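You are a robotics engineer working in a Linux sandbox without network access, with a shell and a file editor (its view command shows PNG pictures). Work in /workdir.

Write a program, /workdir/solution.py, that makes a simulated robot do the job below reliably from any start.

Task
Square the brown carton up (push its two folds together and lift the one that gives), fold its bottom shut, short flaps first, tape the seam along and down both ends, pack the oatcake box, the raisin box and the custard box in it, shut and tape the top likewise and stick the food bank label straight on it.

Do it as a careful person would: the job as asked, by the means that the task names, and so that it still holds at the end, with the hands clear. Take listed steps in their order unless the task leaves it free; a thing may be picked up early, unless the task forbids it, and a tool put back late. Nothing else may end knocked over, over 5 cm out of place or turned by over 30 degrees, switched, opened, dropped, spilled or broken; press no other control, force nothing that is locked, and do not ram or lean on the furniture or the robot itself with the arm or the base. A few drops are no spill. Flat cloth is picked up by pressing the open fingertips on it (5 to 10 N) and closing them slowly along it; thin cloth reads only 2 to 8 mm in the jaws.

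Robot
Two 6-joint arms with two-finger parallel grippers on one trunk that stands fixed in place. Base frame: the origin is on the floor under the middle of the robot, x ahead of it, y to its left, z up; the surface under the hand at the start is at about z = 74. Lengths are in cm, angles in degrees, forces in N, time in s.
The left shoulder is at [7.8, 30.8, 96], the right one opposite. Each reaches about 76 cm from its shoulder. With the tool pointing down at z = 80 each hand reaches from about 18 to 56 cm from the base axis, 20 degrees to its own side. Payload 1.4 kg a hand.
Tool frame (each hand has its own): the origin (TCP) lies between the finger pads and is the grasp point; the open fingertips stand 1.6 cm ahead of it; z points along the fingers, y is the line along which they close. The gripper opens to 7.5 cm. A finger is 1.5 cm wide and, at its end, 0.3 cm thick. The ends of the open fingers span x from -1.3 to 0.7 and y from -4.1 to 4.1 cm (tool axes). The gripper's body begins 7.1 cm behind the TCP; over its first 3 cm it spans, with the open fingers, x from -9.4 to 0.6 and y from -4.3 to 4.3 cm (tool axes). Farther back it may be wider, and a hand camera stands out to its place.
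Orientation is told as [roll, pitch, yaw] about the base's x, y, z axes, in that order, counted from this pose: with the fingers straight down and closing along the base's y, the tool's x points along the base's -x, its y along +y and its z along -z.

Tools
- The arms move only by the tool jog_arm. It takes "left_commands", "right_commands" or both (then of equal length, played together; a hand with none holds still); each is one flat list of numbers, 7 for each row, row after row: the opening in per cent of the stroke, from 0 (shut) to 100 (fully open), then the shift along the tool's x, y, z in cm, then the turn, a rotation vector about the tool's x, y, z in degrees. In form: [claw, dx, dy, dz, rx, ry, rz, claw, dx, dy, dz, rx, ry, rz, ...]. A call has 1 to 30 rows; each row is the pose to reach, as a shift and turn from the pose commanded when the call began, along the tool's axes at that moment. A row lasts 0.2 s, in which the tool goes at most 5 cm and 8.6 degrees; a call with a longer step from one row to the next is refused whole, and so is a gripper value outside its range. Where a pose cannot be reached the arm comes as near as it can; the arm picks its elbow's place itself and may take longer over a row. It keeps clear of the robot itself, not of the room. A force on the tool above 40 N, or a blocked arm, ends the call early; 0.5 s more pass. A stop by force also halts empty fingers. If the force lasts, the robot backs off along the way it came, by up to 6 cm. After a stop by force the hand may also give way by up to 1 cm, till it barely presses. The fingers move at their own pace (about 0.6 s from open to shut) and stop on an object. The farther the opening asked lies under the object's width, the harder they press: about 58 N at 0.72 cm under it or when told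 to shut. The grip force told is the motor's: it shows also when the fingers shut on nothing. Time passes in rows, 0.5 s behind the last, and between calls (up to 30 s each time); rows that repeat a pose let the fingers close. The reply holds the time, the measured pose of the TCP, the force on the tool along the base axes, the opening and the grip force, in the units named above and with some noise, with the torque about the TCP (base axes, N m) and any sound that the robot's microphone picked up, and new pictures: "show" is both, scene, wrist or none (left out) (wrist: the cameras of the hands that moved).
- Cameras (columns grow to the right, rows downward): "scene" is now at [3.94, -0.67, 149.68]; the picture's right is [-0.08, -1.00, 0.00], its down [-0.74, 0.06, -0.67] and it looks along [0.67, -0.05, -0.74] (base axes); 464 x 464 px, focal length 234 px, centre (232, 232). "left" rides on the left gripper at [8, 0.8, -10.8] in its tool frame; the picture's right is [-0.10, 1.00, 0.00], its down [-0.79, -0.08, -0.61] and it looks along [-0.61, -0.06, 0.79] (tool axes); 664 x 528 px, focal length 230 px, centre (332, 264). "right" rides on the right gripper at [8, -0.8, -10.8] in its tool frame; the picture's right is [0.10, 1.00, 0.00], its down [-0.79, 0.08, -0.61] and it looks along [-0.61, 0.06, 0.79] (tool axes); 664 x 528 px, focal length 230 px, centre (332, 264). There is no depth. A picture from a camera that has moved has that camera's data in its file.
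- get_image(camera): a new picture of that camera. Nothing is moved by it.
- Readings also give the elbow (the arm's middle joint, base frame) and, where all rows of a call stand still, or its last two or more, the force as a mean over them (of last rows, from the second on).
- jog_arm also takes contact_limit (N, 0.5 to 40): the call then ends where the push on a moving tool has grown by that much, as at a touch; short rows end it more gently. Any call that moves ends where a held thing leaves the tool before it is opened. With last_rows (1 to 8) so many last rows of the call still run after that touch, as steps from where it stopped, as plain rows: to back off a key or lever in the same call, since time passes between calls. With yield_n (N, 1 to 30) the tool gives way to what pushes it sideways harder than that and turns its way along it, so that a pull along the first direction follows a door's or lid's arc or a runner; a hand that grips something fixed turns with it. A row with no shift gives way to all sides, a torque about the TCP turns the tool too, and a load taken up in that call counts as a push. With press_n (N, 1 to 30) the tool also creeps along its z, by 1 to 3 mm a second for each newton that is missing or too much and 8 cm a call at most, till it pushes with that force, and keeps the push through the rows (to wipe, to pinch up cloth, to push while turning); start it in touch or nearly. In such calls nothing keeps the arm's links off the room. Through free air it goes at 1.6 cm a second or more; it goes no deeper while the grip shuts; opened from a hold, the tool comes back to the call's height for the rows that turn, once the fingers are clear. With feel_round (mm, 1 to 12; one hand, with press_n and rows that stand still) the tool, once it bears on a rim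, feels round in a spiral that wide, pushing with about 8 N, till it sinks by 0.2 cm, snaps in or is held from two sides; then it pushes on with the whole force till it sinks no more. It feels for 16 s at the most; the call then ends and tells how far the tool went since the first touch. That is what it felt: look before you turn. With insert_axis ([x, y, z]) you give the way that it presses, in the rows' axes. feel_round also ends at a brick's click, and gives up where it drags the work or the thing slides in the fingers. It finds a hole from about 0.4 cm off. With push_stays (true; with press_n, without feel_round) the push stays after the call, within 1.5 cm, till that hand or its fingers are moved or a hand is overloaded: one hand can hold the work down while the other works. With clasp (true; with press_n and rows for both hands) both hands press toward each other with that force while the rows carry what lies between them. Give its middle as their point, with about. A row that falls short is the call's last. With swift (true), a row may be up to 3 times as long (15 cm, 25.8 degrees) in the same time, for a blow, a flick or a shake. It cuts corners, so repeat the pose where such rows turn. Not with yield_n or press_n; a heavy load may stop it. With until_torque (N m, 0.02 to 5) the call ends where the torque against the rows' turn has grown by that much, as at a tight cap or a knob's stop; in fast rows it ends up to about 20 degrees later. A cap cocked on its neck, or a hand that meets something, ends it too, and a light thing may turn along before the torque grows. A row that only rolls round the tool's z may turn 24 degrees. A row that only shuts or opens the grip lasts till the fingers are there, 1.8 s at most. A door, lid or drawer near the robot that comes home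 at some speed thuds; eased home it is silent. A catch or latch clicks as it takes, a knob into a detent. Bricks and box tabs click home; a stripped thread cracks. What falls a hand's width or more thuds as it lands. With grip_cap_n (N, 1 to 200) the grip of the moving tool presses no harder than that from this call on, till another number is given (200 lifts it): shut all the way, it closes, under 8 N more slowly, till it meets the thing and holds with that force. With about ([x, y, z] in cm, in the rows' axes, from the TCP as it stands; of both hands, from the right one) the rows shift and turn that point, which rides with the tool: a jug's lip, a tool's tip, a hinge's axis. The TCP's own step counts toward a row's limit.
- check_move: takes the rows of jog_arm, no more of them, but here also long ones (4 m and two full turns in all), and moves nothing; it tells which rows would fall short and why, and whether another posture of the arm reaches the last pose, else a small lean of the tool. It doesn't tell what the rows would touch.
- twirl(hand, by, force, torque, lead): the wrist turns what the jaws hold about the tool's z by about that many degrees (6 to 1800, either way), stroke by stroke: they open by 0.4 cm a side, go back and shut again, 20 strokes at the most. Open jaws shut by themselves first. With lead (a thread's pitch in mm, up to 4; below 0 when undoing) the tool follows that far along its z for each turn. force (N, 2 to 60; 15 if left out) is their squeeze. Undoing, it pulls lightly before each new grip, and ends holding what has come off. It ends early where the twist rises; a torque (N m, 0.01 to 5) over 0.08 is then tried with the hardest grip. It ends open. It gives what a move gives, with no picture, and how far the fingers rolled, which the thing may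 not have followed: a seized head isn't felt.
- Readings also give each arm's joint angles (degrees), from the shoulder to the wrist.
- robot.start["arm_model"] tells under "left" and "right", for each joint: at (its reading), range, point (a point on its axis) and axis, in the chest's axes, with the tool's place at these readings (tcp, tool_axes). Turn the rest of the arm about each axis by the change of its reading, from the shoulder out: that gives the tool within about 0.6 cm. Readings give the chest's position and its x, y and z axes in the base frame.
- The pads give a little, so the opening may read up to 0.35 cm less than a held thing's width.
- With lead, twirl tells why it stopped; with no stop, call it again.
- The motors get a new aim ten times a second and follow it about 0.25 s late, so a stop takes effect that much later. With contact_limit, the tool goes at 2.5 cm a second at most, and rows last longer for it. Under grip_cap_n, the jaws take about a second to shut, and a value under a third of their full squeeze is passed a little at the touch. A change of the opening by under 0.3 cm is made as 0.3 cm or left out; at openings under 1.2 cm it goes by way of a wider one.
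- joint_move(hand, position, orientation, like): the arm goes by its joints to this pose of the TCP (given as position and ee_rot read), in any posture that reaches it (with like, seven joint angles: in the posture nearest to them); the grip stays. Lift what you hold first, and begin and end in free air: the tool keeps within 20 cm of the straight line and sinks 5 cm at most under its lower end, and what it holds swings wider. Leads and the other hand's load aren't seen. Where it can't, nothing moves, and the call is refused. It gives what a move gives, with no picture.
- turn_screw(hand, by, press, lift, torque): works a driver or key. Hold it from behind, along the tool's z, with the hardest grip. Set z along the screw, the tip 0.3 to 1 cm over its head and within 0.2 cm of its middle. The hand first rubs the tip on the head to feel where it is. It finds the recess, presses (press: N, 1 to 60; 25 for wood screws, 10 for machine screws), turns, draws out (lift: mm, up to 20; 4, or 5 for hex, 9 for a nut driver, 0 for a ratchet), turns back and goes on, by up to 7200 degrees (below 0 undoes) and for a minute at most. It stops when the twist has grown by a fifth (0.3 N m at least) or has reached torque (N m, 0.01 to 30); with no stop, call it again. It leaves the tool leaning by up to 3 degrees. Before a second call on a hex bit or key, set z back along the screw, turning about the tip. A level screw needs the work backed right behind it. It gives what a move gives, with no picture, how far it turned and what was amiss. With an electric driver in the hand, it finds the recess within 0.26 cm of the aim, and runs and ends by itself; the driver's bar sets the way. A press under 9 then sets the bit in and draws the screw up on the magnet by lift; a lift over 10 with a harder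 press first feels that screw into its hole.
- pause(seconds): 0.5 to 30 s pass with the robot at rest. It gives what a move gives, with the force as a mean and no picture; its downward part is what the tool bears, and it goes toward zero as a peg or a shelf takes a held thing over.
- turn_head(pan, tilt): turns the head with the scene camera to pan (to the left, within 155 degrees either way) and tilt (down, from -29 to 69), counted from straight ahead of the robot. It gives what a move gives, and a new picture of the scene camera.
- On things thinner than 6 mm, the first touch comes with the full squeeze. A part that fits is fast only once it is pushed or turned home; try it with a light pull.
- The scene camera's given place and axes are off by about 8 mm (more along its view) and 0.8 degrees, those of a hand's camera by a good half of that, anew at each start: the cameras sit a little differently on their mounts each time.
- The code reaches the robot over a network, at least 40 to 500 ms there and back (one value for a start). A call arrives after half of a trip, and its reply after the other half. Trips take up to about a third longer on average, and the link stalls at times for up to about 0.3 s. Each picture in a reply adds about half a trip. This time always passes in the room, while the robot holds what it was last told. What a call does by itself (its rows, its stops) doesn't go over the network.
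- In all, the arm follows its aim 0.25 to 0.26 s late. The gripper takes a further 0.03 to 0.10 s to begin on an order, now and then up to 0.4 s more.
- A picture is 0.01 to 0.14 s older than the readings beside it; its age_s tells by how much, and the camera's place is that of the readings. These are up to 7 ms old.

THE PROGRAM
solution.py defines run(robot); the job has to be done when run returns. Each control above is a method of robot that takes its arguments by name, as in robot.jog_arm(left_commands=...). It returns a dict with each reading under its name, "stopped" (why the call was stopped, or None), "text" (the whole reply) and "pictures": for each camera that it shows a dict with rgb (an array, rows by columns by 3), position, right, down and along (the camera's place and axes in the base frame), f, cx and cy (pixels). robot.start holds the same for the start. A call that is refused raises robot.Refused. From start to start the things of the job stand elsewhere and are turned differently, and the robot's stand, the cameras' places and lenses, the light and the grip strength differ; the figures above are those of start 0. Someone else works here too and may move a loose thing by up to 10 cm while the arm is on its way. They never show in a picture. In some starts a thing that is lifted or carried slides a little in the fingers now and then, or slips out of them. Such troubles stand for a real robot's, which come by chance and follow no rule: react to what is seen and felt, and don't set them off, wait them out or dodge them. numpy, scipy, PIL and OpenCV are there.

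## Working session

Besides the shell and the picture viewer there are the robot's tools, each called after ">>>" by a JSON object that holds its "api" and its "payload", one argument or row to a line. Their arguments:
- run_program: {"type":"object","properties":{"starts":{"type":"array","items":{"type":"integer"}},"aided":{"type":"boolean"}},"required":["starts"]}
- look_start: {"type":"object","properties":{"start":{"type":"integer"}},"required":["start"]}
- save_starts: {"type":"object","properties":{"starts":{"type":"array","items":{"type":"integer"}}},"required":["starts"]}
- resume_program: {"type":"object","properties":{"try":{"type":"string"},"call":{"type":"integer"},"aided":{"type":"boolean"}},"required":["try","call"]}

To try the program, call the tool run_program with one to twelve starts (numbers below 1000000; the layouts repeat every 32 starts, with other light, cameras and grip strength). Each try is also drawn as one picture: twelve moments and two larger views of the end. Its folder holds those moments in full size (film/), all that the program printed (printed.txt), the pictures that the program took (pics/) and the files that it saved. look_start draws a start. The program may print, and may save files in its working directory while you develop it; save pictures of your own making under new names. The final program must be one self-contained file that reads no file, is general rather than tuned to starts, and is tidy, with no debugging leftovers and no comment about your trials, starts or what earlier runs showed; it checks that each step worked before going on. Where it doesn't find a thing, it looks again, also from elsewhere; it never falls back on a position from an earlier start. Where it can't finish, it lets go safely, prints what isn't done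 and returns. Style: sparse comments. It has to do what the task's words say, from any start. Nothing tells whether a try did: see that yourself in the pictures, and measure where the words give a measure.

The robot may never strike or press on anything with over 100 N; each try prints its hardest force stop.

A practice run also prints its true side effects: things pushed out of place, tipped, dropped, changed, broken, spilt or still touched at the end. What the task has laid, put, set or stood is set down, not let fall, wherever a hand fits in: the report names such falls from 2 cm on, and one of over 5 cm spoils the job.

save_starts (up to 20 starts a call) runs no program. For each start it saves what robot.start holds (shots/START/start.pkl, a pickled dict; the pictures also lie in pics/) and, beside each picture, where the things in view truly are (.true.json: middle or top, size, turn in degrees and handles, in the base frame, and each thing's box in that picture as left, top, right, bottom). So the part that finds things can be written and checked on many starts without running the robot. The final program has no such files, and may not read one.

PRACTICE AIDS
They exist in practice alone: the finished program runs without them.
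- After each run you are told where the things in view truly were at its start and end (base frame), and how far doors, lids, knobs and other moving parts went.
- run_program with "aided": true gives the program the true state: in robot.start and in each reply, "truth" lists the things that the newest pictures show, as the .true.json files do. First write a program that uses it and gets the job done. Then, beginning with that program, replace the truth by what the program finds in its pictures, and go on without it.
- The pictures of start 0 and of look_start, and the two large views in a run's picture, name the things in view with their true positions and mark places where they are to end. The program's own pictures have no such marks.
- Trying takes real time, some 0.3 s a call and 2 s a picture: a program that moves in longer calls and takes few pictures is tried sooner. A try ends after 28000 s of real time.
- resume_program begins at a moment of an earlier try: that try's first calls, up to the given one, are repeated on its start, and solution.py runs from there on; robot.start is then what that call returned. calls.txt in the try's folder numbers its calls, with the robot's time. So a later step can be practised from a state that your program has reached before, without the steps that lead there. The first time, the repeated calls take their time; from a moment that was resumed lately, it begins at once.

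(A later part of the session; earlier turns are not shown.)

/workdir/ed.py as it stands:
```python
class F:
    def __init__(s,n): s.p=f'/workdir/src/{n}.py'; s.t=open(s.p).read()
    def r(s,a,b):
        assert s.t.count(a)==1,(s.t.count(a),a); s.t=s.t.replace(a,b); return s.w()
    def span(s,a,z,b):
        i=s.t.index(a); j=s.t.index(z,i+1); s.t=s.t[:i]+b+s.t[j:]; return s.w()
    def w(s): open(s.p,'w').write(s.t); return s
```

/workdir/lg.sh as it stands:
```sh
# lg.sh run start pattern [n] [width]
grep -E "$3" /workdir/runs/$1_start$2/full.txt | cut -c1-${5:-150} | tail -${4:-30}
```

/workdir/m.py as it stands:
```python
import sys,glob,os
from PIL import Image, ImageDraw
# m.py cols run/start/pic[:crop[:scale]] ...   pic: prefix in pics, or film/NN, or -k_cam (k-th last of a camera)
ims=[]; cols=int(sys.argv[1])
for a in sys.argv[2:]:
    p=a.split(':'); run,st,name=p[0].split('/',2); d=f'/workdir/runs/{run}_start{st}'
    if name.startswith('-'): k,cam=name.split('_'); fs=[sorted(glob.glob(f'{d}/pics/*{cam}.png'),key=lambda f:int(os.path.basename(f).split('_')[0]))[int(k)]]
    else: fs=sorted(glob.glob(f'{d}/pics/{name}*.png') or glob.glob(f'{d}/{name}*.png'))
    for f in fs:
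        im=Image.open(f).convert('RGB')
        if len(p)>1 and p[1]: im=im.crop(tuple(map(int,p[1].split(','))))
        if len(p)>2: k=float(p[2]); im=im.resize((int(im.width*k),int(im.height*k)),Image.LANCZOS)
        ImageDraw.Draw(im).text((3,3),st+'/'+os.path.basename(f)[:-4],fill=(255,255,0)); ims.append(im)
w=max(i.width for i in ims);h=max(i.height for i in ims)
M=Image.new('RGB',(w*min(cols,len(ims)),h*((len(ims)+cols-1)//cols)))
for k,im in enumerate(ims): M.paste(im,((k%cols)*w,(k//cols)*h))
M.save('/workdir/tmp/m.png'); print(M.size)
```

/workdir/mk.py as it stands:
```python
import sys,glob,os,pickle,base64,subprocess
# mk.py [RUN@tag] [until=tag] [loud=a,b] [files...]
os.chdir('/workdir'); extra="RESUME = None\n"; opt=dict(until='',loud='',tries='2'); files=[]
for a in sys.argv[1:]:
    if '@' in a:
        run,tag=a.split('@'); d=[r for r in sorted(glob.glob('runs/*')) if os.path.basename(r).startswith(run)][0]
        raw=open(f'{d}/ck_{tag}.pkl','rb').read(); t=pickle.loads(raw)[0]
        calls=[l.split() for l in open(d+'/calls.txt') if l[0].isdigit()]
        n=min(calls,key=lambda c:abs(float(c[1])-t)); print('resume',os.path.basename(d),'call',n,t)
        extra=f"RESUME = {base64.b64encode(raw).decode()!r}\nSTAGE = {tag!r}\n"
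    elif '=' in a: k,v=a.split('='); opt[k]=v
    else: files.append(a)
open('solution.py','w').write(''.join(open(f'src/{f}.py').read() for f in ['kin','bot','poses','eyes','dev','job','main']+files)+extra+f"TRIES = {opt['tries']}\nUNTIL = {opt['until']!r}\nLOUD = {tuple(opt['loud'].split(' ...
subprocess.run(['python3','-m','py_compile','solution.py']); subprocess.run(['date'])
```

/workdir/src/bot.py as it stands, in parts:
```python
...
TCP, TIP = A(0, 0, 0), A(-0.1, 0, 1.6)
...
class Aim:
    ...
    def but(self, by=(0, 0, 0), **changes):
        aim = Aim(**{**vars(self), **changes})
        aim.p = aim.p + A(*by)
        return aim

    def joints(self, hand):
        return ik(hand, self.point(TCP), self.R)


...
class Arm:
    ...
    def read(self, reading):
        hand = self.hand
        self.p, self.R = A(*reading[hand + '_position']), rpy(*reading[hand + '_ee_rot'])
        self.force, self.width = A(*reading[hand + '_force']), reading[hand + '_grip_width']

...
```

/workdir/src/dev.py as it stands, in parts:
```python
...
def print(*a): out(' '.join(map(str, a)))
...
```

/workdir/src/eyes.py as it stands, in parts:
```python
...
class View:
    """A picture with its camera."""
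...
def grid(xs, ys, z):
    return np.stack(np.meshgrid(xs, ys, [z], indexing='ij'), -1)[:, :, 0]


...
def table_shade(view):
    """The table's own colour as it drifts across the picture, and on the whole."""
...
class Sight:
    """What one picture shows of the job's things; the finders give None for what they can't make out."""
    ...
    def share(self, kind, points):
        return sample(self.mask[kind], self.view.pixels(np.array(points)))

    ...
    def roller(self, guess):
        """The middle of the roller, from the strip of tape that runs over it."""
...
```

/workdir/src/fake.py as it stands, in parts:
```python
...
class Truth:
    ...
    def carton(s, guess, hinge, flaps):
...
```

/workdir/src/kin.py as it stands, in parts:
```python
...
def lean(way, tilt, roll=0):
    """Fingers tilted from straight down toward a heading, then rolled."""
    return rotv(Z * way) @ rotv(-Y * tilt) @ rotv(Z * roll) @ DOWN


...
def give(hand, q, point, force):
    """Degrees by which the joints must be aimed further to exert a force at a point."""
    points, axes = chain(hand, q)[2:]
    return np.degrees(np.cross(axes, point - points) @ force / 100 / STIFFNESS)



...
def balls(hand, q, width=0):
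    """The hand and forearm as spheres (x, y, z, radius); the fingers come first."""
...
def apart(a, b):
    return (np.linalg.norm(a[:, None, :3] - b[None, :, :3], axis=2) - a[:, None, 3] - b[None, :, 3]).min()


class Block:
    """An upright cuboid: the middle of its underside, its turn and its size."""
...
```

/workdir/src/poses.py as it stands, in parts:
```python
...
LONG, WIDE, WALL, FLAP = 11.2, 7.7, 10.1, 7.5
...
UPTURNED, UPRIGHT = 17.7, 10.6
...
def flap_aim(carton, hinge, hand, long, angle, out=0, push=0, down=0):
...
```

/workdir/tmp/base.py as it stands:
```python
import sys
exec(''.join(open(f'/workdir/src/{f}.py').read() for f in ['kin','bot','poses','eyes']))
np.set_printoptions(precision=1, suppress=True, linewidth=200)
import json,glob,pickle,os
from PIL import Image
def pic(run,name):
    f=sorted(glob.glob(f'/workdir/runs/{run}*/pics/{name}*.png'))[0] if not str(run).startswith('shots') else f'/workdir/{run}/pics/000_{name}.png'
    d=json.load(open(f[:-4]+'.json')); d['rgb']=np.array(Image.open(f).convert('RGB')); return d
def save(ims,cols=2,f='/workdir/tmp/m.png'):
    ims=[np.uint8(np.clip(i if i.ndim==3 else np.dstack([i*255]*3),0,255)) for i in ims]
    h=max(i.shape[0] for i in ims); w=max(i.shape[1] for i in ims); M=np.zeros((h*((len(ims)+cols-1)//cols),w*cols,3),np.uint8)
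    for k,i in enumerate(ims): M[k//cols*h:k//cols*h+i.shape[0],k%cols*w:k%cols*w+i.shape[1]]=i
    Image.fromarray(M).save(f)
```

```bash
cd /workdir && python3 - <<'E'
from ed import F
F('poses').r("""        R, at = lean(0, np.interp(carton.foot[0], [36, 39], [54, 60])) if s > 0 else lean(91, 57), TIP
""","""        tilt = np.interp(carton.foot[0], [36, 39], [54, 60]) if hinge == UPTURNED else np.interp(angle, [20, 90], [54, 36])
        R, at = lean(0, tilt) if s > 0 else lean(91, 57), TIP
""")
E
cat > tmp/p5.py <<'E'
exec(open('/workdir/tmp/base.py').read())
def B(h,a,ask):
    q,m=a.joints(h); return balls(h,q+give(h,q,a.p,a.f)*ask,(a.grip or 0)*.075)
for hinge in (UPRIGHT,UPTURNED):
 for cx in (35,39,42):
  c=Block((cx,-1,74),0,(15.8,22.8,18.1))
  L=flap_aim(c,hinge,'left',True,90,0,11)
  print(hinge,cx,[[round(apart(B('left',L,k),B('right',flap_aim(c,hinge,'right',True,*a),k)),1) for k in (0,1)] for a in ((0,3),(30,0,7),(60,0,8),(90,0,9))],
   [[round(apart(B('left',flap_aim(c,hinge,'left',True,a,0,7),k),B('right',flap_aim(c,hinge,'right',False,95,0,11).but(X*2.2),k)),1) for k in (0,1)] for a in (0,30,58)])
E
python3 tmp/p5.py; python3 mk.py 072@upright loud=taped,carton,wall,top,pinch,peeled,over,laid,free,done
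```

```text
10.6 35 [[np.float64(8.6), np.float64(9.8)], [np.float64(3.7), np.float64(2.0)], [np.float64(2.1), np.float64(1.8)], [np.float64(1.4), np.float64(3.5)]] [[np.float64(7.1), np.float64(3.9)], [np.float64(4.1), np.float64(3.1)], [np.float64(1.2), np.float64(1.7)]]
10.6 39 [[np.float64(8.6), np.float64(9.6)], [np.float64(3.7), np.float64(1.8)], [np.float64(2.1), np.float64(1.8)], [np.float64(1.4), np.float64(3.5)]] [[np.float64(7.1), np.float64(3.8)], [np.float64(4.1), np.float64(3.0)], [np.float64(1.2), np.float64(1.8)]]
10.6 42 [[np.float64(8.6), np.float64(9.5)], [np.float64(3.7), np.float64(1.7)], [np.float64(2.1), np.float64(1.7)], [np.float64(1.4), np.float64(3.5)]] [[np.float64(7.1), np.float64(3.8)], [np.float64(4.1), np.float64(3.0)], [np.float64(1.2), np.float64(1.9)]]
17.7 35 [[np.float64(11.9), np.float64(14.7)], [np.float64(6.6), np.float64(5.9)], [np.float64(4.1), np.float64(4.8)], [np.float64(3.1), np.float64(4.7)]] [[np.float64(7.1), np.float64(4.2)], [np.float64(4.3), np.float64(3.3)], [np.float64(2.4), np.float64(2.5)]]
17.7 39 [[np.float64(13.0), np.float64(15.9)], [np.float64(7.7), np.float64(6.8)], [np.float64(5.0), np.float64(5.6)], [np.float64(3.5), np.float64(5.8)]] [[np.float64(7.6), np.float64(4.5)], [np.float64(4.8), np.float64(3.7)], [np.float64(3.2), np.float64(3.2)]]
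17.7 42 [[np.float64(12.5), np.float64(14.7)], [np.float64(7.7), np.float64(6.9)], [np.float64(5.0), np.float64(5.8)], [np.float64(3.5), np.float64(6.0)]] [[np.float64(7.6), np.float64(4.6)], [np.float64(4.8), np.float64(3.7)], [np.float64(3.2), np.float64(3.3)]]
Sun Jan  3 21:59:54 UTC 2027
resume 072_start27 call ['287', '546.4', 's', 'jog_arm'] 546.4
```

>>> {"api": "resume_program", "payload": {
  "try": "072_start27",
  "call": 287,
  "aided": true
}}

```text
start 27: the program crashed; ended at 550 s after 5 calls; force stops 0; side effects: none; picture: runs/080_start27/film.png
truly, at the start (base frame, cm): brown carton middle [43.8, -4.0, 74.2], turned -91.0 degrees; oatcake box middle [36.5, 20.0, 76.0], turned -87.0 degrees; brown carton inside top [39.3, -3.9, 81.8], turned -91.0 degrees; raisin box middle [46.7, 25.9, 75.8], turned 72.0 degrees; custard box middle [58.1, 17.8, 76.1], turned 4.0 degrees; food bank label middle [69.0, 10.0, 81.5], turned -90.0 degrees; brown carton front bottom flap middle [34.9, -3.8, 74.2], turned to 0.0 degrees (shut 90.0, open 0.0); brown carton left bottom flap middle [35.3, -0.3, 74.8], turned to 0.0 degrees (shut 90.0, open 0.0); brown carton back bottom flap middle [34.7, -18.8, 75.1], turned to 0.0 degrees (shut 90.0, open 0.0); brown carton left wall middle [43.8, -0.4, 74.8], turned to 2.0 degrees (shut 90.0, open 0.0); brown carton back wall middle [43.6, -18.9, 75.1], turned to 178.0 degrees (shut 90.0, open 0.0); brown carton front top flap middle [52.6, -4.1, 74.2], turned to 0.0 degrees (shut 90.0, open 0.0); brown carton left top flap middle [52.3, -0.5, 74.8], turned to 0.0 degrees (shut 90.0, open 0.0); brown carton back top flap middle [52.5, -19.1, 75.1], turned to 0.0 degrees (shut 90.0,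 open 0.0); red tape gun middle [53.4, -39.6, 76.9], turned 10.0 degrees
truly, at the end (base frame, cm): brown carton middle [31.0, -0.3, 79.2], turned 87.0 degrees; oatcake box middle [41.6, 50.9, 76.0], turned -89.0 degrees; raisin box middle [32.9, 53.2, 75.8], turned 91.0 degrees; custard box middle [32.8, 39.3, 76.1], turned 91.0 degrees; food bank label middle [69.0, 10.0, 81.5], turned -90.0 degrees; brown carton right wall middle [39.2, 10.6, 79.3], turned to 90.1 degrees (shut 90.0, open 0.0); brown carton right top flap middle [39.1, 10.5, 87.8], turned to 0.2 degrees (shut 90.0, open 0.0); brown carton left top flap middle [38.2, -11.8, 87.8], turned to 0.0 degrees (shut 90.0, open 0.0); brown carton right bottom flap middle [39.0, 6.7, 74.6], turned to 89.9 degrees (shut 90.0, open 0.0)
truly, parts that move: brown carton front bottom flap turns from 90 (shut) to 0 (open) degrees: 0 at the start, 0 to 0 on the way, 0 at the end; brown carton left bottom flap turns from 90 (shut) to 0 (open) degrees: 0 at the start, 0 to 0 on the way, 0 at the end; brown carton back bottom flap turns from 90 (shut) to 0 (open) degrees: 0 at the start, 0 to 0 on the way, 0 at the end; brown carton left wall turns from 90 (shut) to 0 (open) degrees: 2 at the start, 2 to 2 on the way, 2 at the end; brown carton back wall turns from 90 (shut) to 0 (open) degrees: 178 at the start, 178 to 178 on the way, 178 at the end; brown carton front top flap turns from 90 (shut) to 0 (open) degrees: 0 at the start, 0 to 0 on the way, 0 at the end; brown carton left top flap turns from 90 (shut) to 0 (open) degrees: 0 at the start, 0 to 0 on the way, 0 at the end; brown carton back top flap turns from 90 (shut) to 0 (open) degrees: 0 at the start, 0 to 0 on the way, 0 at the end
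[carton t546] [38.6 -0.5] -2.60 h18.1 a-3 fit1.00 
Traceback (most recent call last):
  File "solution.py", line 1687, in run
    try: b.attempt(f, *args, tries=TRIES)
         ~~~~~~~~~^^^^^^^^^^^^^^^^^^^^^^^
  File "solution.py", line 1071, in attempt
    return step(*args)
  File "solution.py", line 1621, in pack
    self.lift_box(name, self.grasps(name, options)[0])
    ~~~~~~~~~~~~~^^^^^^^^^^^^^^^^^^^^^^^^^^^^^^^^^^^^^
  File "solution.py", line 1131, in lift_box
    box = blend(box, self.unmoved(name, box, self.peer('left').box(name, Block(box.foot, 0, (24, 24, 4))), 2.4), 0.9)
                                             ~~~~~~~~~^^^^^^^^
  File "solution.py", line 987, in peer
    sight = Sight(View(self.robot.get_image(camera=hand)['pictures'][hand], self.mount[hand]), self.white[hand])
                                                                                               ^^^^^^^^^^
AttributeError: 'Job' object has no attribute 'white'. Did you mean: 'wait'?
```

```bash
cd /workdir && python3 - <<'E'
from ed import F
F('dev').r("b.mount = {'scene': b.mount, **MOUNT27}","b.mount = {'scene': b.mount, **MOUNT27}; b.white = WHITE27")
E
python3 mk.py 072@upright loud=taped,carton,wall,top,pinch,peeled,over,laid,free,done
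```

```text
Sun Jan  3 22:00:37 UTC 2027
resume 072_start27 call ['287', '546.4', 's', 'jog_arm'] 546.4
```

>>> {"api": "resume_program", "payload": {
  "try": "072_start27",
  "call": 287,
  "aided": true
}}

```text
start 27: the program ran to its end; ended at 907 s after 228 calls; force stops 0; side effects: none; picture: runs/081_start27/film.png
truly, at the start (base frame, cm): brown carton middle [43.8, -4.0, 74.2], turned -91.0 degrees; oatcake box middle [36.5, 20.0, 76.0], turned -87.0 degrees; brown carton inside top [39.3, -3.9, 81.8], turned -91.0 degrees; raisin box middle [46.7, 25.9, 75.8], turned 72.0 degrees; custard box middle [58.1, 17.8, 76.1], turned 4.0 degrees; food bank label middle [69.0, 10.0, 81.5], turned -90.0 degrees; brown carton front bottom flap middle [34.9, -3.8, 74.2], turned to 0.0 degrees (shut 90.0, open 0.0); brown carton left bottom flap middle [35.3, -0.3, 74.8], turned to 0.0 degrees (shut 90.0, open 0.0); brown carton back bottom flap middle [34.7, -18.8, 75.1], turned to 0.0 degrees (shut 90.0, open 0.0); brown carton left wall middle [43.8, -0.4, 74.8], turned to 2.0 degrees (shut 90.0, open 0.0); brown carton back wall middle [43.6, -18.9, 75.1], turned to 178.0 degrees (shut 90.0, open 0.0); brown carton front top flap middle [52.6, -4.1, 74.2], turned to 0.0 degrees (shut 90.0, open 0.0); brown carton left top flap middle [52.3, -0.5, 74.8], turned to 0.0 degrees (shut 90.0, open 0.0); brown carton back top flap middle [52.5, -19.1, 75.1], turned to 0.0 degrees (shut 90.0, open 0.0); red tape gun middle [53.4, -39.6, 76.9], turned 10.0 degrees
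truly, at the end (base frame, cm): brown carton middle [30.9, -0.1, 79.2], turned 87.0 degrees; oatcake box middle [34.3, -2.0, 76.7], turned 86.0 degrees; raisin box middle [42.0, -2.3, 76.4], turned -92.0 degrees; custard box middle [37.6, -2.0, 80.8], turned 177.0 degrees
truly, parts that move: brown carton front bottom flap turns from 90 (shut) to 0 (open) degrees: 0 at the start, 0 to 90.2 on the way, 90 at the end; brown carton left bottom flap turns from 90 (shut) to 0 (open) degrees: 0 at the start, 0 to 89.9 on the way, 89.7 at the end; brown carton back bottom flap turns from 90 (shut) to 0 (open) degrees: 0 at the start, 0 to 90 on the way, 90 at the end; brown carton left wall turns from 90 (shut) to 0 (open) degrees: 2 at the start, 2 to 90.1 on the way, 90.1 at the end; brown carton back wall turns from 90 (shut) to 0 (open) degrees: 178 at the start, 89.9 to 178 on the way, 89.9 at the end; brown carton front top flap turns from 90 (shut) to 0 (open) degrees: 0 at the start, 0 to 90.3 on the way, 90 at the end; brown carton left top flap turns from 90 (shut) to 0 (open) degrees: 0 at the start, 0 to 96.8 on the way, 89.7 at the end; brown carton back top flap turns from 90 (shut) to 0 (open) degrees: 0 at the start, 0 to 87.2 on the way, 87.2 at the end
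[carton t546] [38.6 -0.4] -2.60 h18.1 a-3 fit1.00 
[carton t585] [37.9 -0.4] -2.30 h18.1 a-2 fit1.00 
[carton t625] [38.3 -0.4] -3.00 h18.1 a-3 fit1.00 
[carton t663] [38.3 -0.4] -3.00 h18.1 a-3 fit1.00 
[carton t695] [38.3 -0.4] -2.30 h18.1 a-2 fit1.00 
[carton t695] [38.3 -0.5] -2.30 h18.1 a-2 fit1.00 
[carton t770] [38.5 -0.5] -2.30 h15.1 a-2 fit1.00 
[carton t770] [38.4 -0.6] -3.70 h15.1 a-4 fit1.00 
tape_end: the tape gun sits askew in the hand
[carton t824] [38.4 -0.4] -2.60 h15.1 a-3 fit1.00 
[wall t860] [-0.2 -12.9 -6.1] Le[0.5 -0.1 -0.1] Re[-0.3 -2. -0.6] btf=86 rtf=94
[top t871] [0.5 1.7 2. ] Le[0.4 -0.1 -0.1] Re[0.5 0.4 0.6] btf=87 rtf=94
[carton t904] [38.5 -0.3] -2.60 h10.9 a-3 fit1.00 
[taped t904] 0.86 8.30 
tape_end: the tape does not cover the seam and the end
TROUBLE tape3 the tape does not cover the seam and the end 903.7
END tape3 903.7
```

```bash
cd /workdir && ./lg.sh 081 27 "t(69|7[0-9]|8[0-9]|9[0-9])[0-9]" 70 170; ls runs/081_start27/pics | tail -40 | grep png | tr '\n' ' '
```

```text
[crease t713] 36 0.28 6.30 [-1.9] Le[-0.5 -0.1 -0.1] Re[-2.2 0.3 -0.5] ftf=25 ltf=97 rtf=94
[crease t714] 43 0.21 6.80 [-2.] Le[-0.4 -0.1 -0.1] Re[-2.2 0.3 -0.5] ftf=33 ltf=97 rtf=94
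[crease t714] 50 0.59 7.20 [-2.] Le[-0.6 -0.1 0.3] Re[-1.7 0.2 -0.6] ftf=36 ltf=97 rtf=94
[crease t715] 50 0.56 8.30 [-2.] Le[-0.6 -0.1 0.2] Re[-1.7 0.3 -0.5] ftf=36 ltf=97 rtf=94
[crease t716] 50 0.48 9.30 [-2.] Le[-0.5 -0.1 0.2] Re[-1.8 0.4 -0.6] ftf=37 ltf=97 rtf=94
[crease t717] 50 0.44 10.00 [-2.] Le[-0.5 -0.1 0.2] Re[-1.7 0.4 -0.5] ftf=37 ltf=97 rtf=94
[crease t718] 58 0.13 10.00 [-2.] Le[-0.2 -0.1 0. ] Re[-1.6 0.3 -0.6] ftf=49 ltf=97 rtf=94
[crease t722] 66 0.26 5.50 [0.] Le[-0.3 -0.2 0.2] Re[-0.2 -0.1 -0.3] ftf=57 ltf=87 rtf=94
[crease t723] 74 0.36 6.00 [-0.1] Le[-0.2 -0.2 0.3] Re[-0.2 -0.1 -0.3] ftf=65 ltf=88 rtf=94
[crease t724] 82 0.20 6.60 [-0.1] Le[-0.1 -0.2 0.2] Re[-0.2 -0.1 -0.3] ftf=76 ltf=89 rtf=94
[crease t725] 90 0.04 7.00 [-0.1] Le[-0. -0.3 0. ] Re[-0.2 -0.1 -0.3] ftf=88 rtf=94
[crease t734] 12 -0.26 5.50 [0.] Le[0. -0.1 -0.2] Re[-0.2 0.2 -0.1] btf=16 rtf=94
[crease t735] 18 0.21 5.00 [-0.] Le[0. -0.2 -0.2] Re[0.2 0.2 0. ] btf=17 rtf=94
[crease t736] 24 0.53 5.40 [-0.1] Le[0. -0.2 -0.2] Re[0.5 0.1 0.1] btf=20 rtf=94
[crease t737] 24 0.23 6.40 [-0.2] Le[0.1 -0.1 -0.2] Re[0.2 0.1 0. ] btf=22 rtf=94
[crease t737] 30 0.05 6.80 [-0.4] Le[0. -0.1 -0.2] Re[0.1 0.1 -0.1] btf=30 rtf=94
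[crease t738] 36 -0.26 6.90 [-0.5] Le[0. -0.1 -0.2] Re[-0.1 0.2 -0.3] btf=39 rtf=94
[crease t739] 43 0.03 6.40 [-0.7] Le[0. -0.2 -0.2] Re[0.1 0.1 -0.1] btf=42 rtf=94
[crease t740] 50 0.11 6.40 [-0.9] Le[0. -0.2 -0.2] Re[0.2 0.1 -0. ] btf=49 rtf=94
[crease t741] 58 0.04 6.60 [-1.1] Le[-0. -0.2 -0.2] Re[0.1 0.1 -0. ] btf=57 rtf=94
[crease t742] 66 0.60 6.70 [-1.2] Le[-0. -0.2 -0.2] Re[0.6 0.2 0.4] btf=59 rtf=94
[crease t742] 66 0.54 7.80 [-1.4] Le[-0. -0.2 -0.2] Re[0.6 0.2 0.4] btf=59 rtf=94
[crease t743] 66 0.45 8.80 [-1.6] Le[-0. -0.2 -0.2] Re[0.5 0.1 0.3] btf=59 rtf=94
[crease t744] 66 0.45 9.60 [-1.9] Le[0. -0.2 -0.2] Re[0.5 0.1 0.3] btf=59 rtf=94
[crease t745] 74 0.83 10.00 [-2.] Le[-0.1 -0.2 -0.2] Re[1. 0. 0.6] btf=61 rtf=94
[crease t746] 74 0.84 10.00 [-2.] Le[-0.1 -0.2 -0.2] Re[1. 0. 0.6] btf=61 rtf=94
[crease t747] 74 0.84 10.00 [-2.] Le[-0.1 -0.2 -0.2] Re[1. 0. 0.6] btf=61 rtf=94
[crease t748] 74 0.84 10.00 [-2.] Le[-0.1 -0.2 -0.2] Re[1. 0. 0.6] btf=61 rtf=94
[crease t748] 74 0.84 10.00 [-2.] Le[-0.1 -0.2 -0.2] Re[1. 0. 0.6] btf=61 rtf=94
[crease t749] 82 0.84 10.00 [-2.] Le[-0.1 -0.2 -0.2] Re[1.5 -0.1 0.6] btf=67 rtf=94
[crease t750] 82 0.84 10.00 [-2.] Le[-0.1 -0.2 -0.2] Re[1.5 -0.1 0.6] btf=67 rtf=94
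[crease t751] 82 0.84 10.00 [-2.] Le[-0.1 -0.2 -0.2] Re[1.5 -0.1 0.6] btf=67 rtf=94
[crease t752] 82 0.84 10.00 [-2.] Le[-0.1 -0.2 -0.2] Re[1.5 -0.1 0.6] btf=67 rtf=94
[crease t753] 82 0.84 10.00 [-2.] Le[-0.1 -0.2 -0.2] Re[1.5 -0.1 0.6] btf=67 rtf=94
[crease t753] 90 0.67 10.00 [-2.] Le[-0.2 -0.2 -0.3] Re[2. -0.2 0.7] btf=74 rtf=94
[crease t754] 90 0.66 10.00 [-2.] Le[-0.2 -0.2 -0.3] Re[2. -0.2 0.7] btf=74 rtf=94
[crease t755] 90 0.66 10.00 [-2.] Le[-0.2 -0.2 -0.3] Re[2. -0.2 0.7] btf=74 rtf=94
[crease t756] 90 0.66 10.00 [-2.] Le[-0.2 -0.2 -0.3] Re[2. -0.2 0.7] btf=74 rtf=94
[crease t757] 90 0.66 10.00 [-2.] Le[-0.2 -0.2 -0.3] Re[2. -0.2 0.7] btf=74 rtf=94
[short t765] Le[-0.1 0.3 -0.6] Re[-0. -0. -0.2] btf=43 ftf=52 ltf=87 rtf=94
[survey t770] fee[70.7 10.1]0 gun[47.3 -49. ]35 
[carton t770] [38.5 -0.5] -2.30 h15.1 a-2 fit1.00 
[survey t770] fee[70.7 10. ]0 gun[47.3 -49. ]36 
[survey t770] fee[70.7 10.1]0 gun[47.3 -49. ]36 
[carton t770] [38.4 -0.6] -3.70 h15.1 a-4 fit1.00 
[unmoved t776] carton [0.1 0.2] 1.10 1.00 Le[-0.  0.1 0. ] btf=43 ftf=52 ltf=87 rtf=94
[held t779] Le[1.1 -0.3 0.2] btf=77 ftf=89 rtf=94
[unmoved t784] tape gun [-0.6 0.5] 2.00 Le[1.2 -0.2 0.2] Re[-0.  0.1 0.3] btf=77 ftf=89 rtf=94
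[gun t791] 2.18 Le[1.2 -0.2 0.2] Re[-0.  0.1 -0.1] btf=77 ftf=89 rtf=94
[roller t801] False Le[1.2 -0.2 0.1] Re[0. 0.1 0. ] btf=77 rtf=94
[survey t824] fee[70.7 10.1]0 gun[47.9 -50.1]38 
[survey t824] fee[70.7 10. ]0 gun[47.9 -50.1]38 
[carton t824] [38.4 -0.4] -2.60 h15.1 a-3 fit1.00 
[unmoved t830] carton [0. 0.1] 0.40 1.00 Le[0.2 -0.  0.2] btf=45 ftf=52 ltf=87 rtf=94
[held t834] Le[0.5 -0.1 0. ] btf=84 ftf=89 rtf=94
[unmoved t838] tape gun [-0.9 0.3] 1.50 Le[0.5 -0.1 0. ] Re[0. 0.1 0.4] btf=85 rtf=94
[gun t845] 2.18 Le[0.5 -0.1 0. ] Re[-0.1 0.2 -0.1] btf=85 rtf=94
[roller t857] [0.7 0.9 0. ] Le[0.5 -0.1 -0.1] Re[-0.1 0.1 -0.1] btf=86 rtf=94
[wall t860] [-0.2 -12.9 -6.1] Le[0.5 -0.1 -0.1] Re[-0.3 -2. -0.6] btf=86 rtf=94
  ! t863 heard: rip, snap, rip
[up t864] -0.40 [-0.3 -12.5 -0.8] Le[0.5 -0.1 -0.1] Re[-0.3 0.4 -0.4] btf=86 rtf=94
[up t865] 0.20 [-0.2 -12.5 -0. ] Le[0.5 -0.1 -0.1] Re[-0.2 0.4 -0.2] btf=86 rtf=94
  ! t866 heard: rip
[up t866] 0.80 [0.4 -11.7  1.4] Le[0.5 -0.1 -0.1] Re[0.5 1.2 0.6] btf=86 rtf=94
  ! t871 heard: rip, rip, rip, rip
[top t871] [0.5 1.7 2. ] Le[0.4 -0.1 -0.1] Re[0.5 0.4 0.6] btf=87 rtf=94
  ! t875 heard: snap
[survey t904] fee[70.7 10. ]0 gun[48.8 -50.7]36 
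[carton t904] [38.5 -0.3] -2.60 h10.9 a-3 fit1.00 
[taped t904] 0.86 8.30 
405_scene.png 407_scene.png 425_scene.png 426_scene.png 428_scene.png 492_scene.png 493_scene.png 494_scene.png 496_scene.png 500_right.png 510_scene.png 520_scene.png 521_scene.png 523_scene.png 528_right.png 540_scene.png 557_right.png 560_scene.png 561_scene.png 562_scene.png 
```

View /workdir/runs/081_start27/film.png

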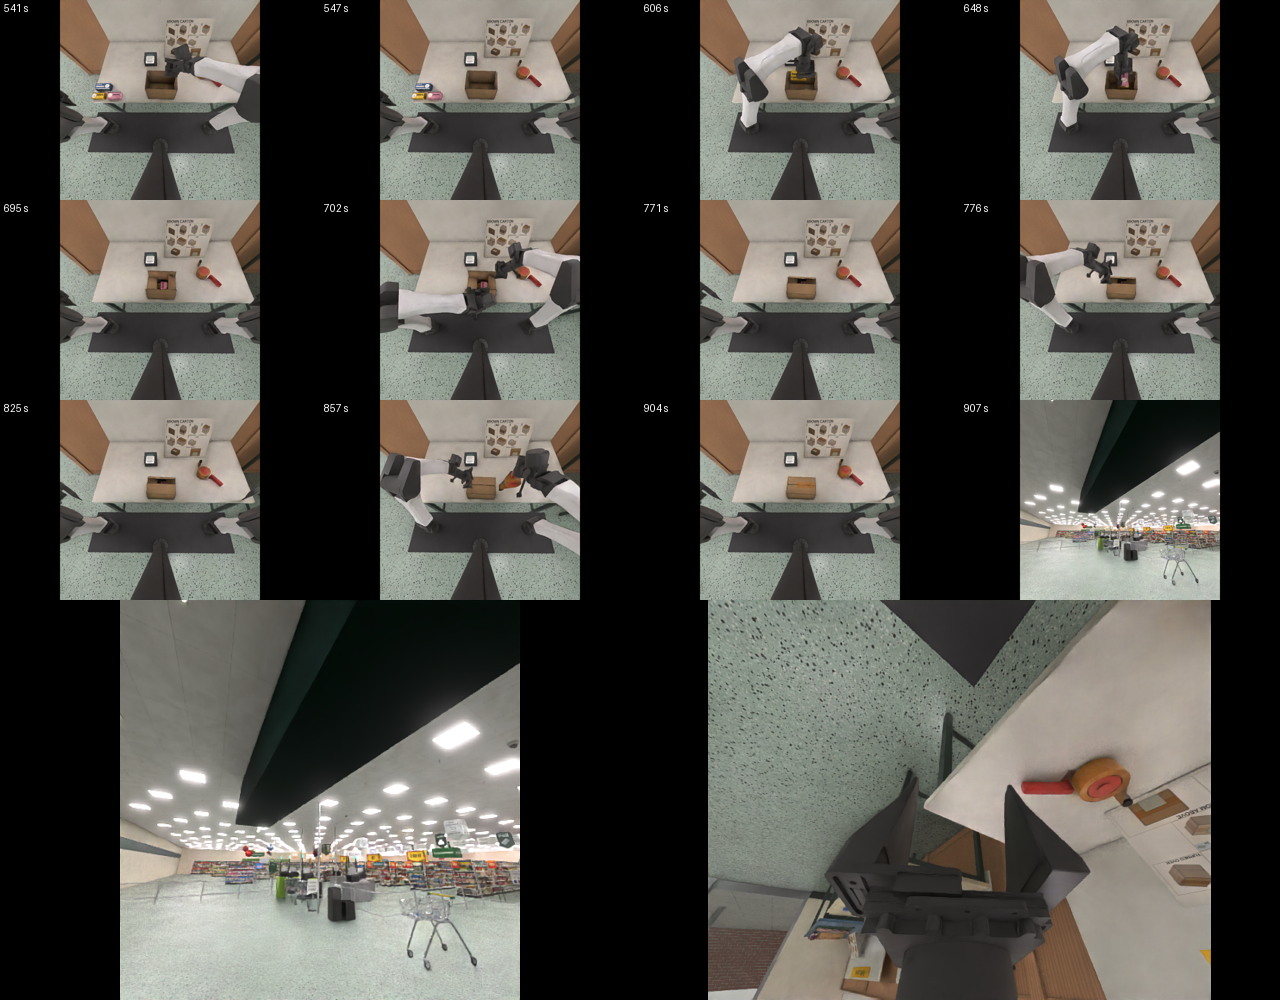

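```bash
cd /workdir && ./lg.sh 081 27 "t(6[7-9][0-9]|70[0-9]|71[0-3])" 40 150; python3 m.py 3 081/27/510_scene:190,120,350,260:3 081/27/540_scene:190,120,350,260:3 081/27/560_scene:180,140,290,230:4 081/27/557_right 081/27/492_scene:180,130,290,230:4 081/27/425_scene:180,130,290,230:4
```

```text
[crs t672] 14 -0.24 4 [0. 0.] Le[0. -0.3 0.3] Re[0.1 0.3 0.2] ltf=16 rtf=14
[crs t674] 24 0.14 3.60 [0.5 0.4] Le[0.3 0.1 0.2] Re[-0.1 -0.2 -0.2] ltf=22 rtf=19
[crs t675] 34 0.15 3.80 [0.7 0.1] Le[0.1 0.4 -0.1] Re[-0.1 -0.2 -0.2] ltf=30 rtf=27
[crs t676] 46 0.09 4.10 [0.4 -0.3] Le[0.1 0.3 -0. ] Re[-0.1 -0.1 -0.1] ltf=40 rtf=38
[crs t677] 60 0.19 4.20 [0.2 -0.5] Le[0.1 -0.2 0.4] Re[-0.1 0.3 0.3] ltf=53 rtf=52
[crs t678] 75 0.15 4.60 [0.5 -0.3] Le[0.1 -0.3 0.3] Re[-0.1 0.4 0.2] ltf=70 rtf=71
[crs t679] 92 -0.10 4.90 [0.7 -0.2] Le[-0.1 -0. -0.2] Re[-0.1 0.3 0. ] ltf=89 rtf=97
[crs t680] 110 0.04 4 [0.] Le[-0.1 0.  0.1] Re[-0.  0.1 -0.2] ltf=92 rtf=114
[crs t681] 130 -0.08 4.10 [0.] Le[-0.1 0.1 0. ] Re[-0.1 -0.3 -0.5] ltf=96 rtf=137
[crs t682] 148 -0.31 3.90 [0.1] Le[-0.1 0.3 -0.1] Re[-0.1 -0.4 -0.5] ltf=96 rtf=160
[short t690] Le[-0. -0.1 -0.2] Re[-0.1 0. -0.2] ltf=56 rtf=94
[survey t695] fee[70.9 10. ]0 gun[47.3 -49. ]36 
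[carton t695] [38.3 -0.4] -2.30 h18.1 a-2 fit1.00 
[survey t695] fee[70.8 10.1]1 gun[47.4 -49. ]35 
[carton t695] [38.3 -0.5] -2.30 h18.1 a-2 fit1.00 
[unmoved t702] carton [0. -0.1] -0.40 0.98 Le[-0.  0.1 0. ] Re[0.1 0.2 0.4] ltf=56 rtf=94
[crease t710] 12 -0.25 5.50 [0.] Le[0.3 0.1 0.2] Re[-2.1 0.2 -0.5] ftf=11 ltf=97 rtf=94
[crease t710] 18 0.07 5.10 [0.4] Le[-0.1 0. -0.2] Re[-2.1 0.3 -0.5] ftf=13 ltf=97 rtf=94
[crease t711] 24 0.25 5.20 [0.1] Le[-0.5 -0.1 -0.5] Re[-2.1 0.3 -0.5] ftf=14 ltf=97 rtf=94
[crease t712] 30 0.38 5.60 [-0.8] Le[-0.8 0. -0.6] Re[-2.1 0.3 -0.5] ftf=18 ltf=97 rtf=94
[crease t713] 36 0.28 6.30 [-1.9] Le[-0.5 -0.1 -0.1] Re[-2.2 0.3 -0.5] ftf=25 ltf=97 rtf=94
(1992, 1056)
```

View /workdir/tmp/m.png

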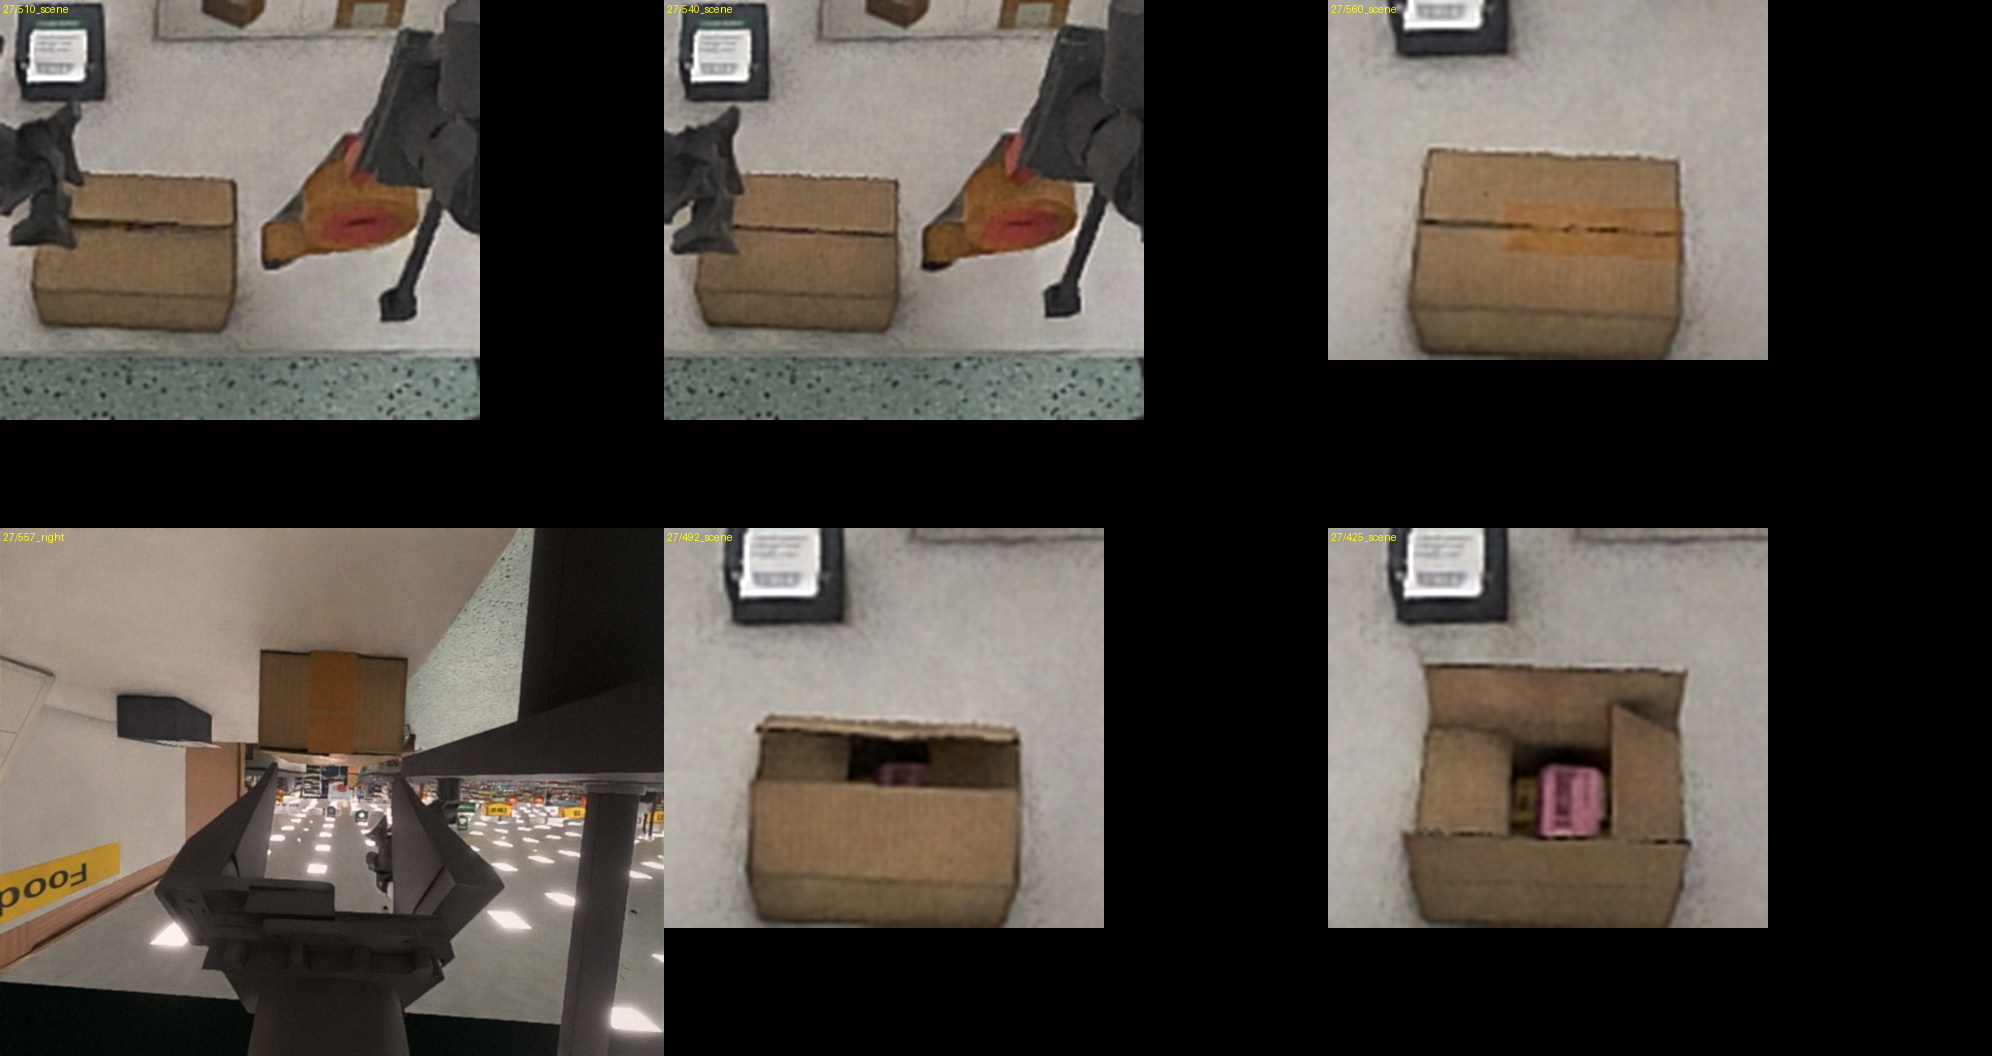

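```bash
cd /workdir && cat > tmp/r1.py <<'E'
exec(open('/workdir/tmp/base.py').read())
ck=pickle.load(open('/workdir/runs/081_start27/ck_long2.pkl','rb'))[1]
m=ck['mount']['scene']; ims=[]
for n in ('510','540'):
    v=View(pic('081',n+'_scene'),m); s=Sight(v,table_shade(v)[0])
    c=Block((38.4,-0.6,74),-3.7 if n=='510' else -2.6,(15.8,22.8,11)); g=c.at(0,-LONG-6,UPRIGHT-3)
    xs, ys = np.arange(-6, 6, 0.15), np.arange(4.5, -4.5, -0.15)
    strip = s.share('tape', grid(xs, ys, 1.4) + g); print(np.round(strip.sum(0)*.15,1)); print(s.roller(g))
    ims.append(cv2.resize(strip,None,fx=4,fy=4)); ims.append(cv2.resize(s.mask['tape'][140:250,180:350],None,fx=3,fy=3))
save(ims,4)
E
python3 tmp/r1.py
```

```text
[0.  0.  0.  0.  0.  0.  0.  0.  0.  0.  0.  0.  0.3 1.3 2.8 3.4 3.1 2.8 2.8 2.9 3.  3.1 3.1 3.2 3.4 3.5 3.6 3.6 3.6 3.7 3.6 3.5 3.4 3.3 3.2 3.2 3.3 3.3 3.2 2.9 2.7 2.8 2.9 3.1 3.  2.9 2.8 3.  3.5
 4.  4.6 5.4 6.  6.1 6.2 6.2 6.2 6.1 6.  5.7]
None
[0.  0.  0.  0.  0.  0.  0.  0.  0.  0.1 0.7 2.2 3.5 3.8 4.  4.2 4.2 4.1 4.  4.  4.  4.5 4.9 5.  5.  5.  5.1 5.  4.7 4.5 4.4 4.3 4.2 4.1 4.  3.9 3.8 3.8 3.9 4.  4.  4.  4.  4.  4.  4.4 5.2 5.9 6.3
 6.6 6.7 6.7 6.6 6.6 6.6 6.5 6.4 6.2 5.8 5.5]
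[ 38.1 -16.6  81.6]
```

View /workdir/tmp/m.png

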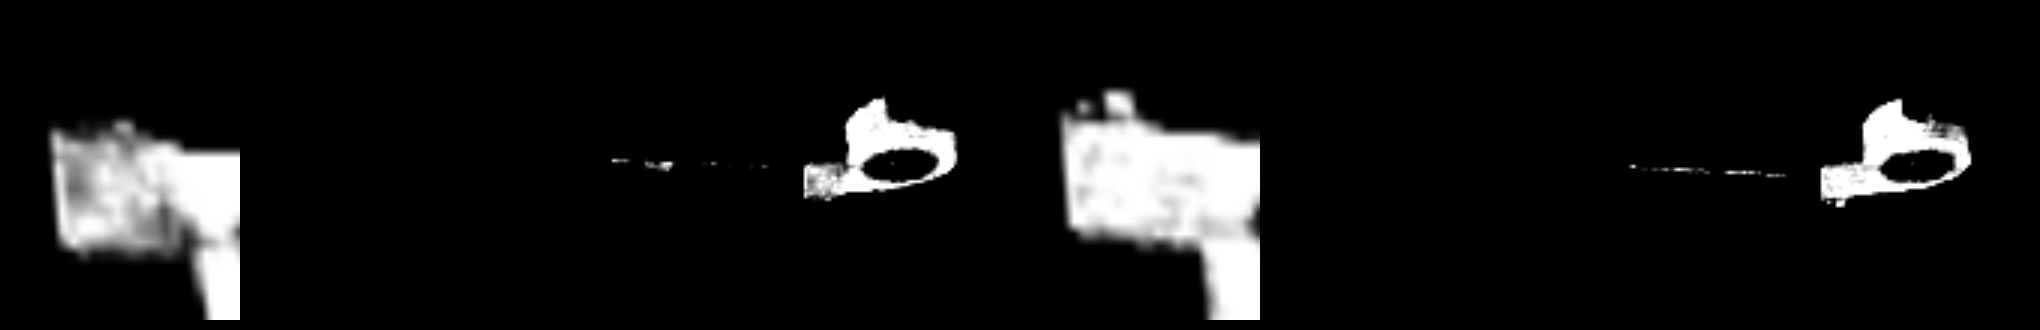

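```bash
cd /workdir && python3 - <<'E'
from ed import F
e=F('eyes')
e.r("""        strip = self.share('tape', grid(xs, ys, 1.4) + guess)
        wide = strip.sum(0) * 0.15 > 2.5
        k = np.argmax(wide)
        run = strip[:, k + 3:k + 9].mean(1) if wide.any() and 0 < k < len(ys) - 9 else xs * 0
""","""        strip = self.share('card', grid(xs, ys, 1.4) + guess)
        wide = strip.sum(0) * 0.15 > 2.5
        k = np.argmax(wide[1:] > wide[:-1]) + 1
        run = strip[:, k + 3:k + 9].mean(1) if 1 < k < len(ys) - 9 else xs * 0
""")
e.r("""        strip = self.share('tape', [[carton.at(x, side * y, height) for x in (-0.8, 0.8)] for y in np.arange(0.3, 10.6, 0.5)])
        return (strip.min(1) > 0.4).mean()
""","""        strips = [self.share('tape', [[carton.at(s * x, side * y, height) for x in (0.8, 1.1, 1.4)] for y in np.arange(0.3, 10.6, 0.5)]) for s in (1, -1)]
        return (np.max(strips, 2).min(0) > 0.4).mean()
""")
F('poses').r("""        p = carton.at(-s * WIDE, 2 * s - 1, hinge)""","""        p = carton.at(-s * WIDE, 2 * s - 1 if hinge == UPTURNED else 3.8 * s, hinge)""")
E
sed -i "s/s.share('tape'/s.share('card'/; s/mask\['tape'\]/mask['card']/" tmp/r1.py; python3 tmp/r1.py; python3 mk.py 081@short2 loud=taped,held,short,wall,top,pinch,peeled,over,laid,free,done
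```

```text
[0.  0.  0.  0.  0.  0.  0.  0.  0.  0.  0.6 2.  3.6 4.4 4.8 5.  5.1 5.1 5.2 5.3 5.4 5.4 5.4 5.5 5.6 5.8 5.8 5.9 5.9 6.  6.  6.  6.  5.9 5.9 5.9 5.8 5.8 5.8 5.7 5.7 5.8 5.9 6.  6.2 6.4 6.6 6.6 6.7
 6.7 6.7 6.7 6.7 6.7 6.6 6.6 6.6 6.6 6.6 6.5]
[ 38.2 -16.6  81.6]
[0.2 0.2 0.1 0.1 0.1 0.1 0.1 0.6 2.  3.7 4.6 4.8 5.  5.2 5.2 5.3 5.4 5.5 5.7 5.9 6.1 6.1 6.1 6.1 6.1 6.1 6.1 6.1 6.1 6.1 6.  5.8 5.9 5.9 5.8 5.8 5.8 5.8 5.9 6.1 6.4 6.8 7.1 7.3 7.3 7.3 7.3 7.2 7.2
 7.2 7.1 7.1 7.  7.  7.  7.  7.  7.  6.6 6.2]
[ 37.8 -16.1  81.6]
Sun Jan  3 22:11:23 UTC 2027
resume 081_start27 call ['379', '695.3', 's', 'jog_arm'] 695.3
```

```bash
cd /workdir && python3 - <<'E'
from ed import F
F('eyes').r("ys[k] - 1.5, 0)","ys[k] - 1.8, 0)").r("if not 3.2 < run.sum() * 0.15 < 6.5:","if not 3.5 < run.sum() * 0.15 < 7:")
E
python3 mk.py 081@short2 loud=taped,held,short,wall,top,pinch,peeled,over,laid,free,done
```

```text
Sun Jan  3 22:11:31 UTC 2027
resume 081_start27 call ['379', '695.3', 's', 'jog_arm'] 695.3
```

>>> {"api": "resume_program", "payload": {
  "try": "081_start27",
  "call": 379,
  "aided": true
}}

```text
start 27: the program ran to its end; ended at 875 s after 97 calls; force stops 0; side effects: none; picture: runs/082_start27/film.png
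truly, at the start (base frame, cm): brown carton middle [43.8, -4.0, 74.2], turned -91.0 degrees; oatcake box middle [36.5, 20.0, 76.0], turned -87.0 degrees; brown carton inside top [39.3, -3.9, 81.8], turned -91.0 degrees; raisin box middle [46.7, 25.9, 75.8], turned 72.0 degrees; custard box middle [58.1, 17.8, 76.1], turned 4.0 degrees; food bank label middle [69.0, 10.0, 81.5], turned -90.0 degrees; brown carton front bottom flap middle [34.9, -3.8, 74.2], turned to 0.0 degrees (shut 90.0, open 0.0); brown carton left bottom flap middle [35.3, -0.3, 74.8], turned to 0.0 degrees (shut 90.0, open 0.0); brown carton back bottom flap middle [34.7, -18.8, 75.1], turned to 0.0 degrees (shut 90.0, open 0.0); brown carton left wall middle [43.8, -0.4, 74.8], turned to 2.0 degrees (shut 90.0, open 0.0); brown carton back wall middle [43.6, -18.9, 75.1], turned to 178.0 degrees (shut 90.0, open 0.0); brown carton front top flap middle [52.6, -4.1, 74.2], turned to 0.0 degrees (shut 90.0, open 0.0); brown carton left top flap middle [52.3, -0.5, 74.8], turned to 0.0 degrees (shut 90.0, open 0.0); brown carton back top flap middle [52.5, -19.1, 75.1], turned to 0.0 degrees (shut 90.0, open 0.0); red tape gun middle [53.4, -39.6, 76.9], turned 10.0 degrees
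truly, at the end (base frame, cm): brown carton middle [35.1, -0.1, 79.2], turned 83.0 degrees; oatcake box middle [38.3, -2.3, 76.7], turned 81.0 degrees; raisin box middle [46.0, -3.2, 76.4], turned -96.0 degrees; custard box middle [41.6, -2.5, 80.8], turned 173.0 degrees; food bank label middle [69.0, 10.0, 81.5], turned -90.0 degrees; brown carton left top flap middle [41.7, -9.0, 86.0], turned to 57.2 degrees (shut 90.0, open 0.0); brown carton left wall middle [41.3, -12.2, 79.2], turned to 90.0 degrees (shut 90.0, open 0.0); brown carton front top flap middle [35.0, -0.1, 88.1], turned to -0.8 degrees (shut 90.0, open 0.0); brown carton back top flap middle [50.3, -2.1, 88.1], turned to 0.4 degrees (shut 90.0, open 0.0); brown carton back wall middle [50.3, -2.1, 79.2], turned to 90.0 degrees (shut 90.0, open 0.0); label feeder middle [71.6, 10.0, 77.7], turned -90.0 degrees
truly, parts that move: brown carton front bottom flap turns from 90 (shut) to 0 (open) degrees: 0 at the start, 0 to 90.2 on the way, 90 at the end; brown carton left bottom flap turns from 90 (shut) to 0 (open) degrees: 0 at the start, 0 to 89.9 on the way, 89.8 at the end; brown carton back bottom flap turns from 90 (shut) to 0 (open) degrees: 0 at the start, 0 to 90 on the way, 90 at the end; brown carton left wall turns from 90 (shut) to 0 (open) degrees: 2 at the start, 2 to 90.1 on the way, 90 at the end; brown carton back wall turns from 90 (shut) to 0 (open) degrees: 178 at the start, 89.9 to 178 on the way, 90 at the end; brown carton front top flap turns from 90 (shut) to 0 (open) degrees: 0 at the start, -0.8 to 12.8 on the way, -0.8 at the end; brown carton left top flap turns from 90 (shut) to 0 (open) degrees: 0 at the start, 0 to 96.8 on the way, 57.2 at the end; brown carton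 back top flap turns from 90 (shut) to 0 (open) degrees: 0 at the start, 0 to 1 on the way, 0.4 at the end
fold_long: a flap does not follow the finger
fold_long: the carton does not come into place
TROUBLE long2 the carton does not come into place 872.0
END long2 872.0
```

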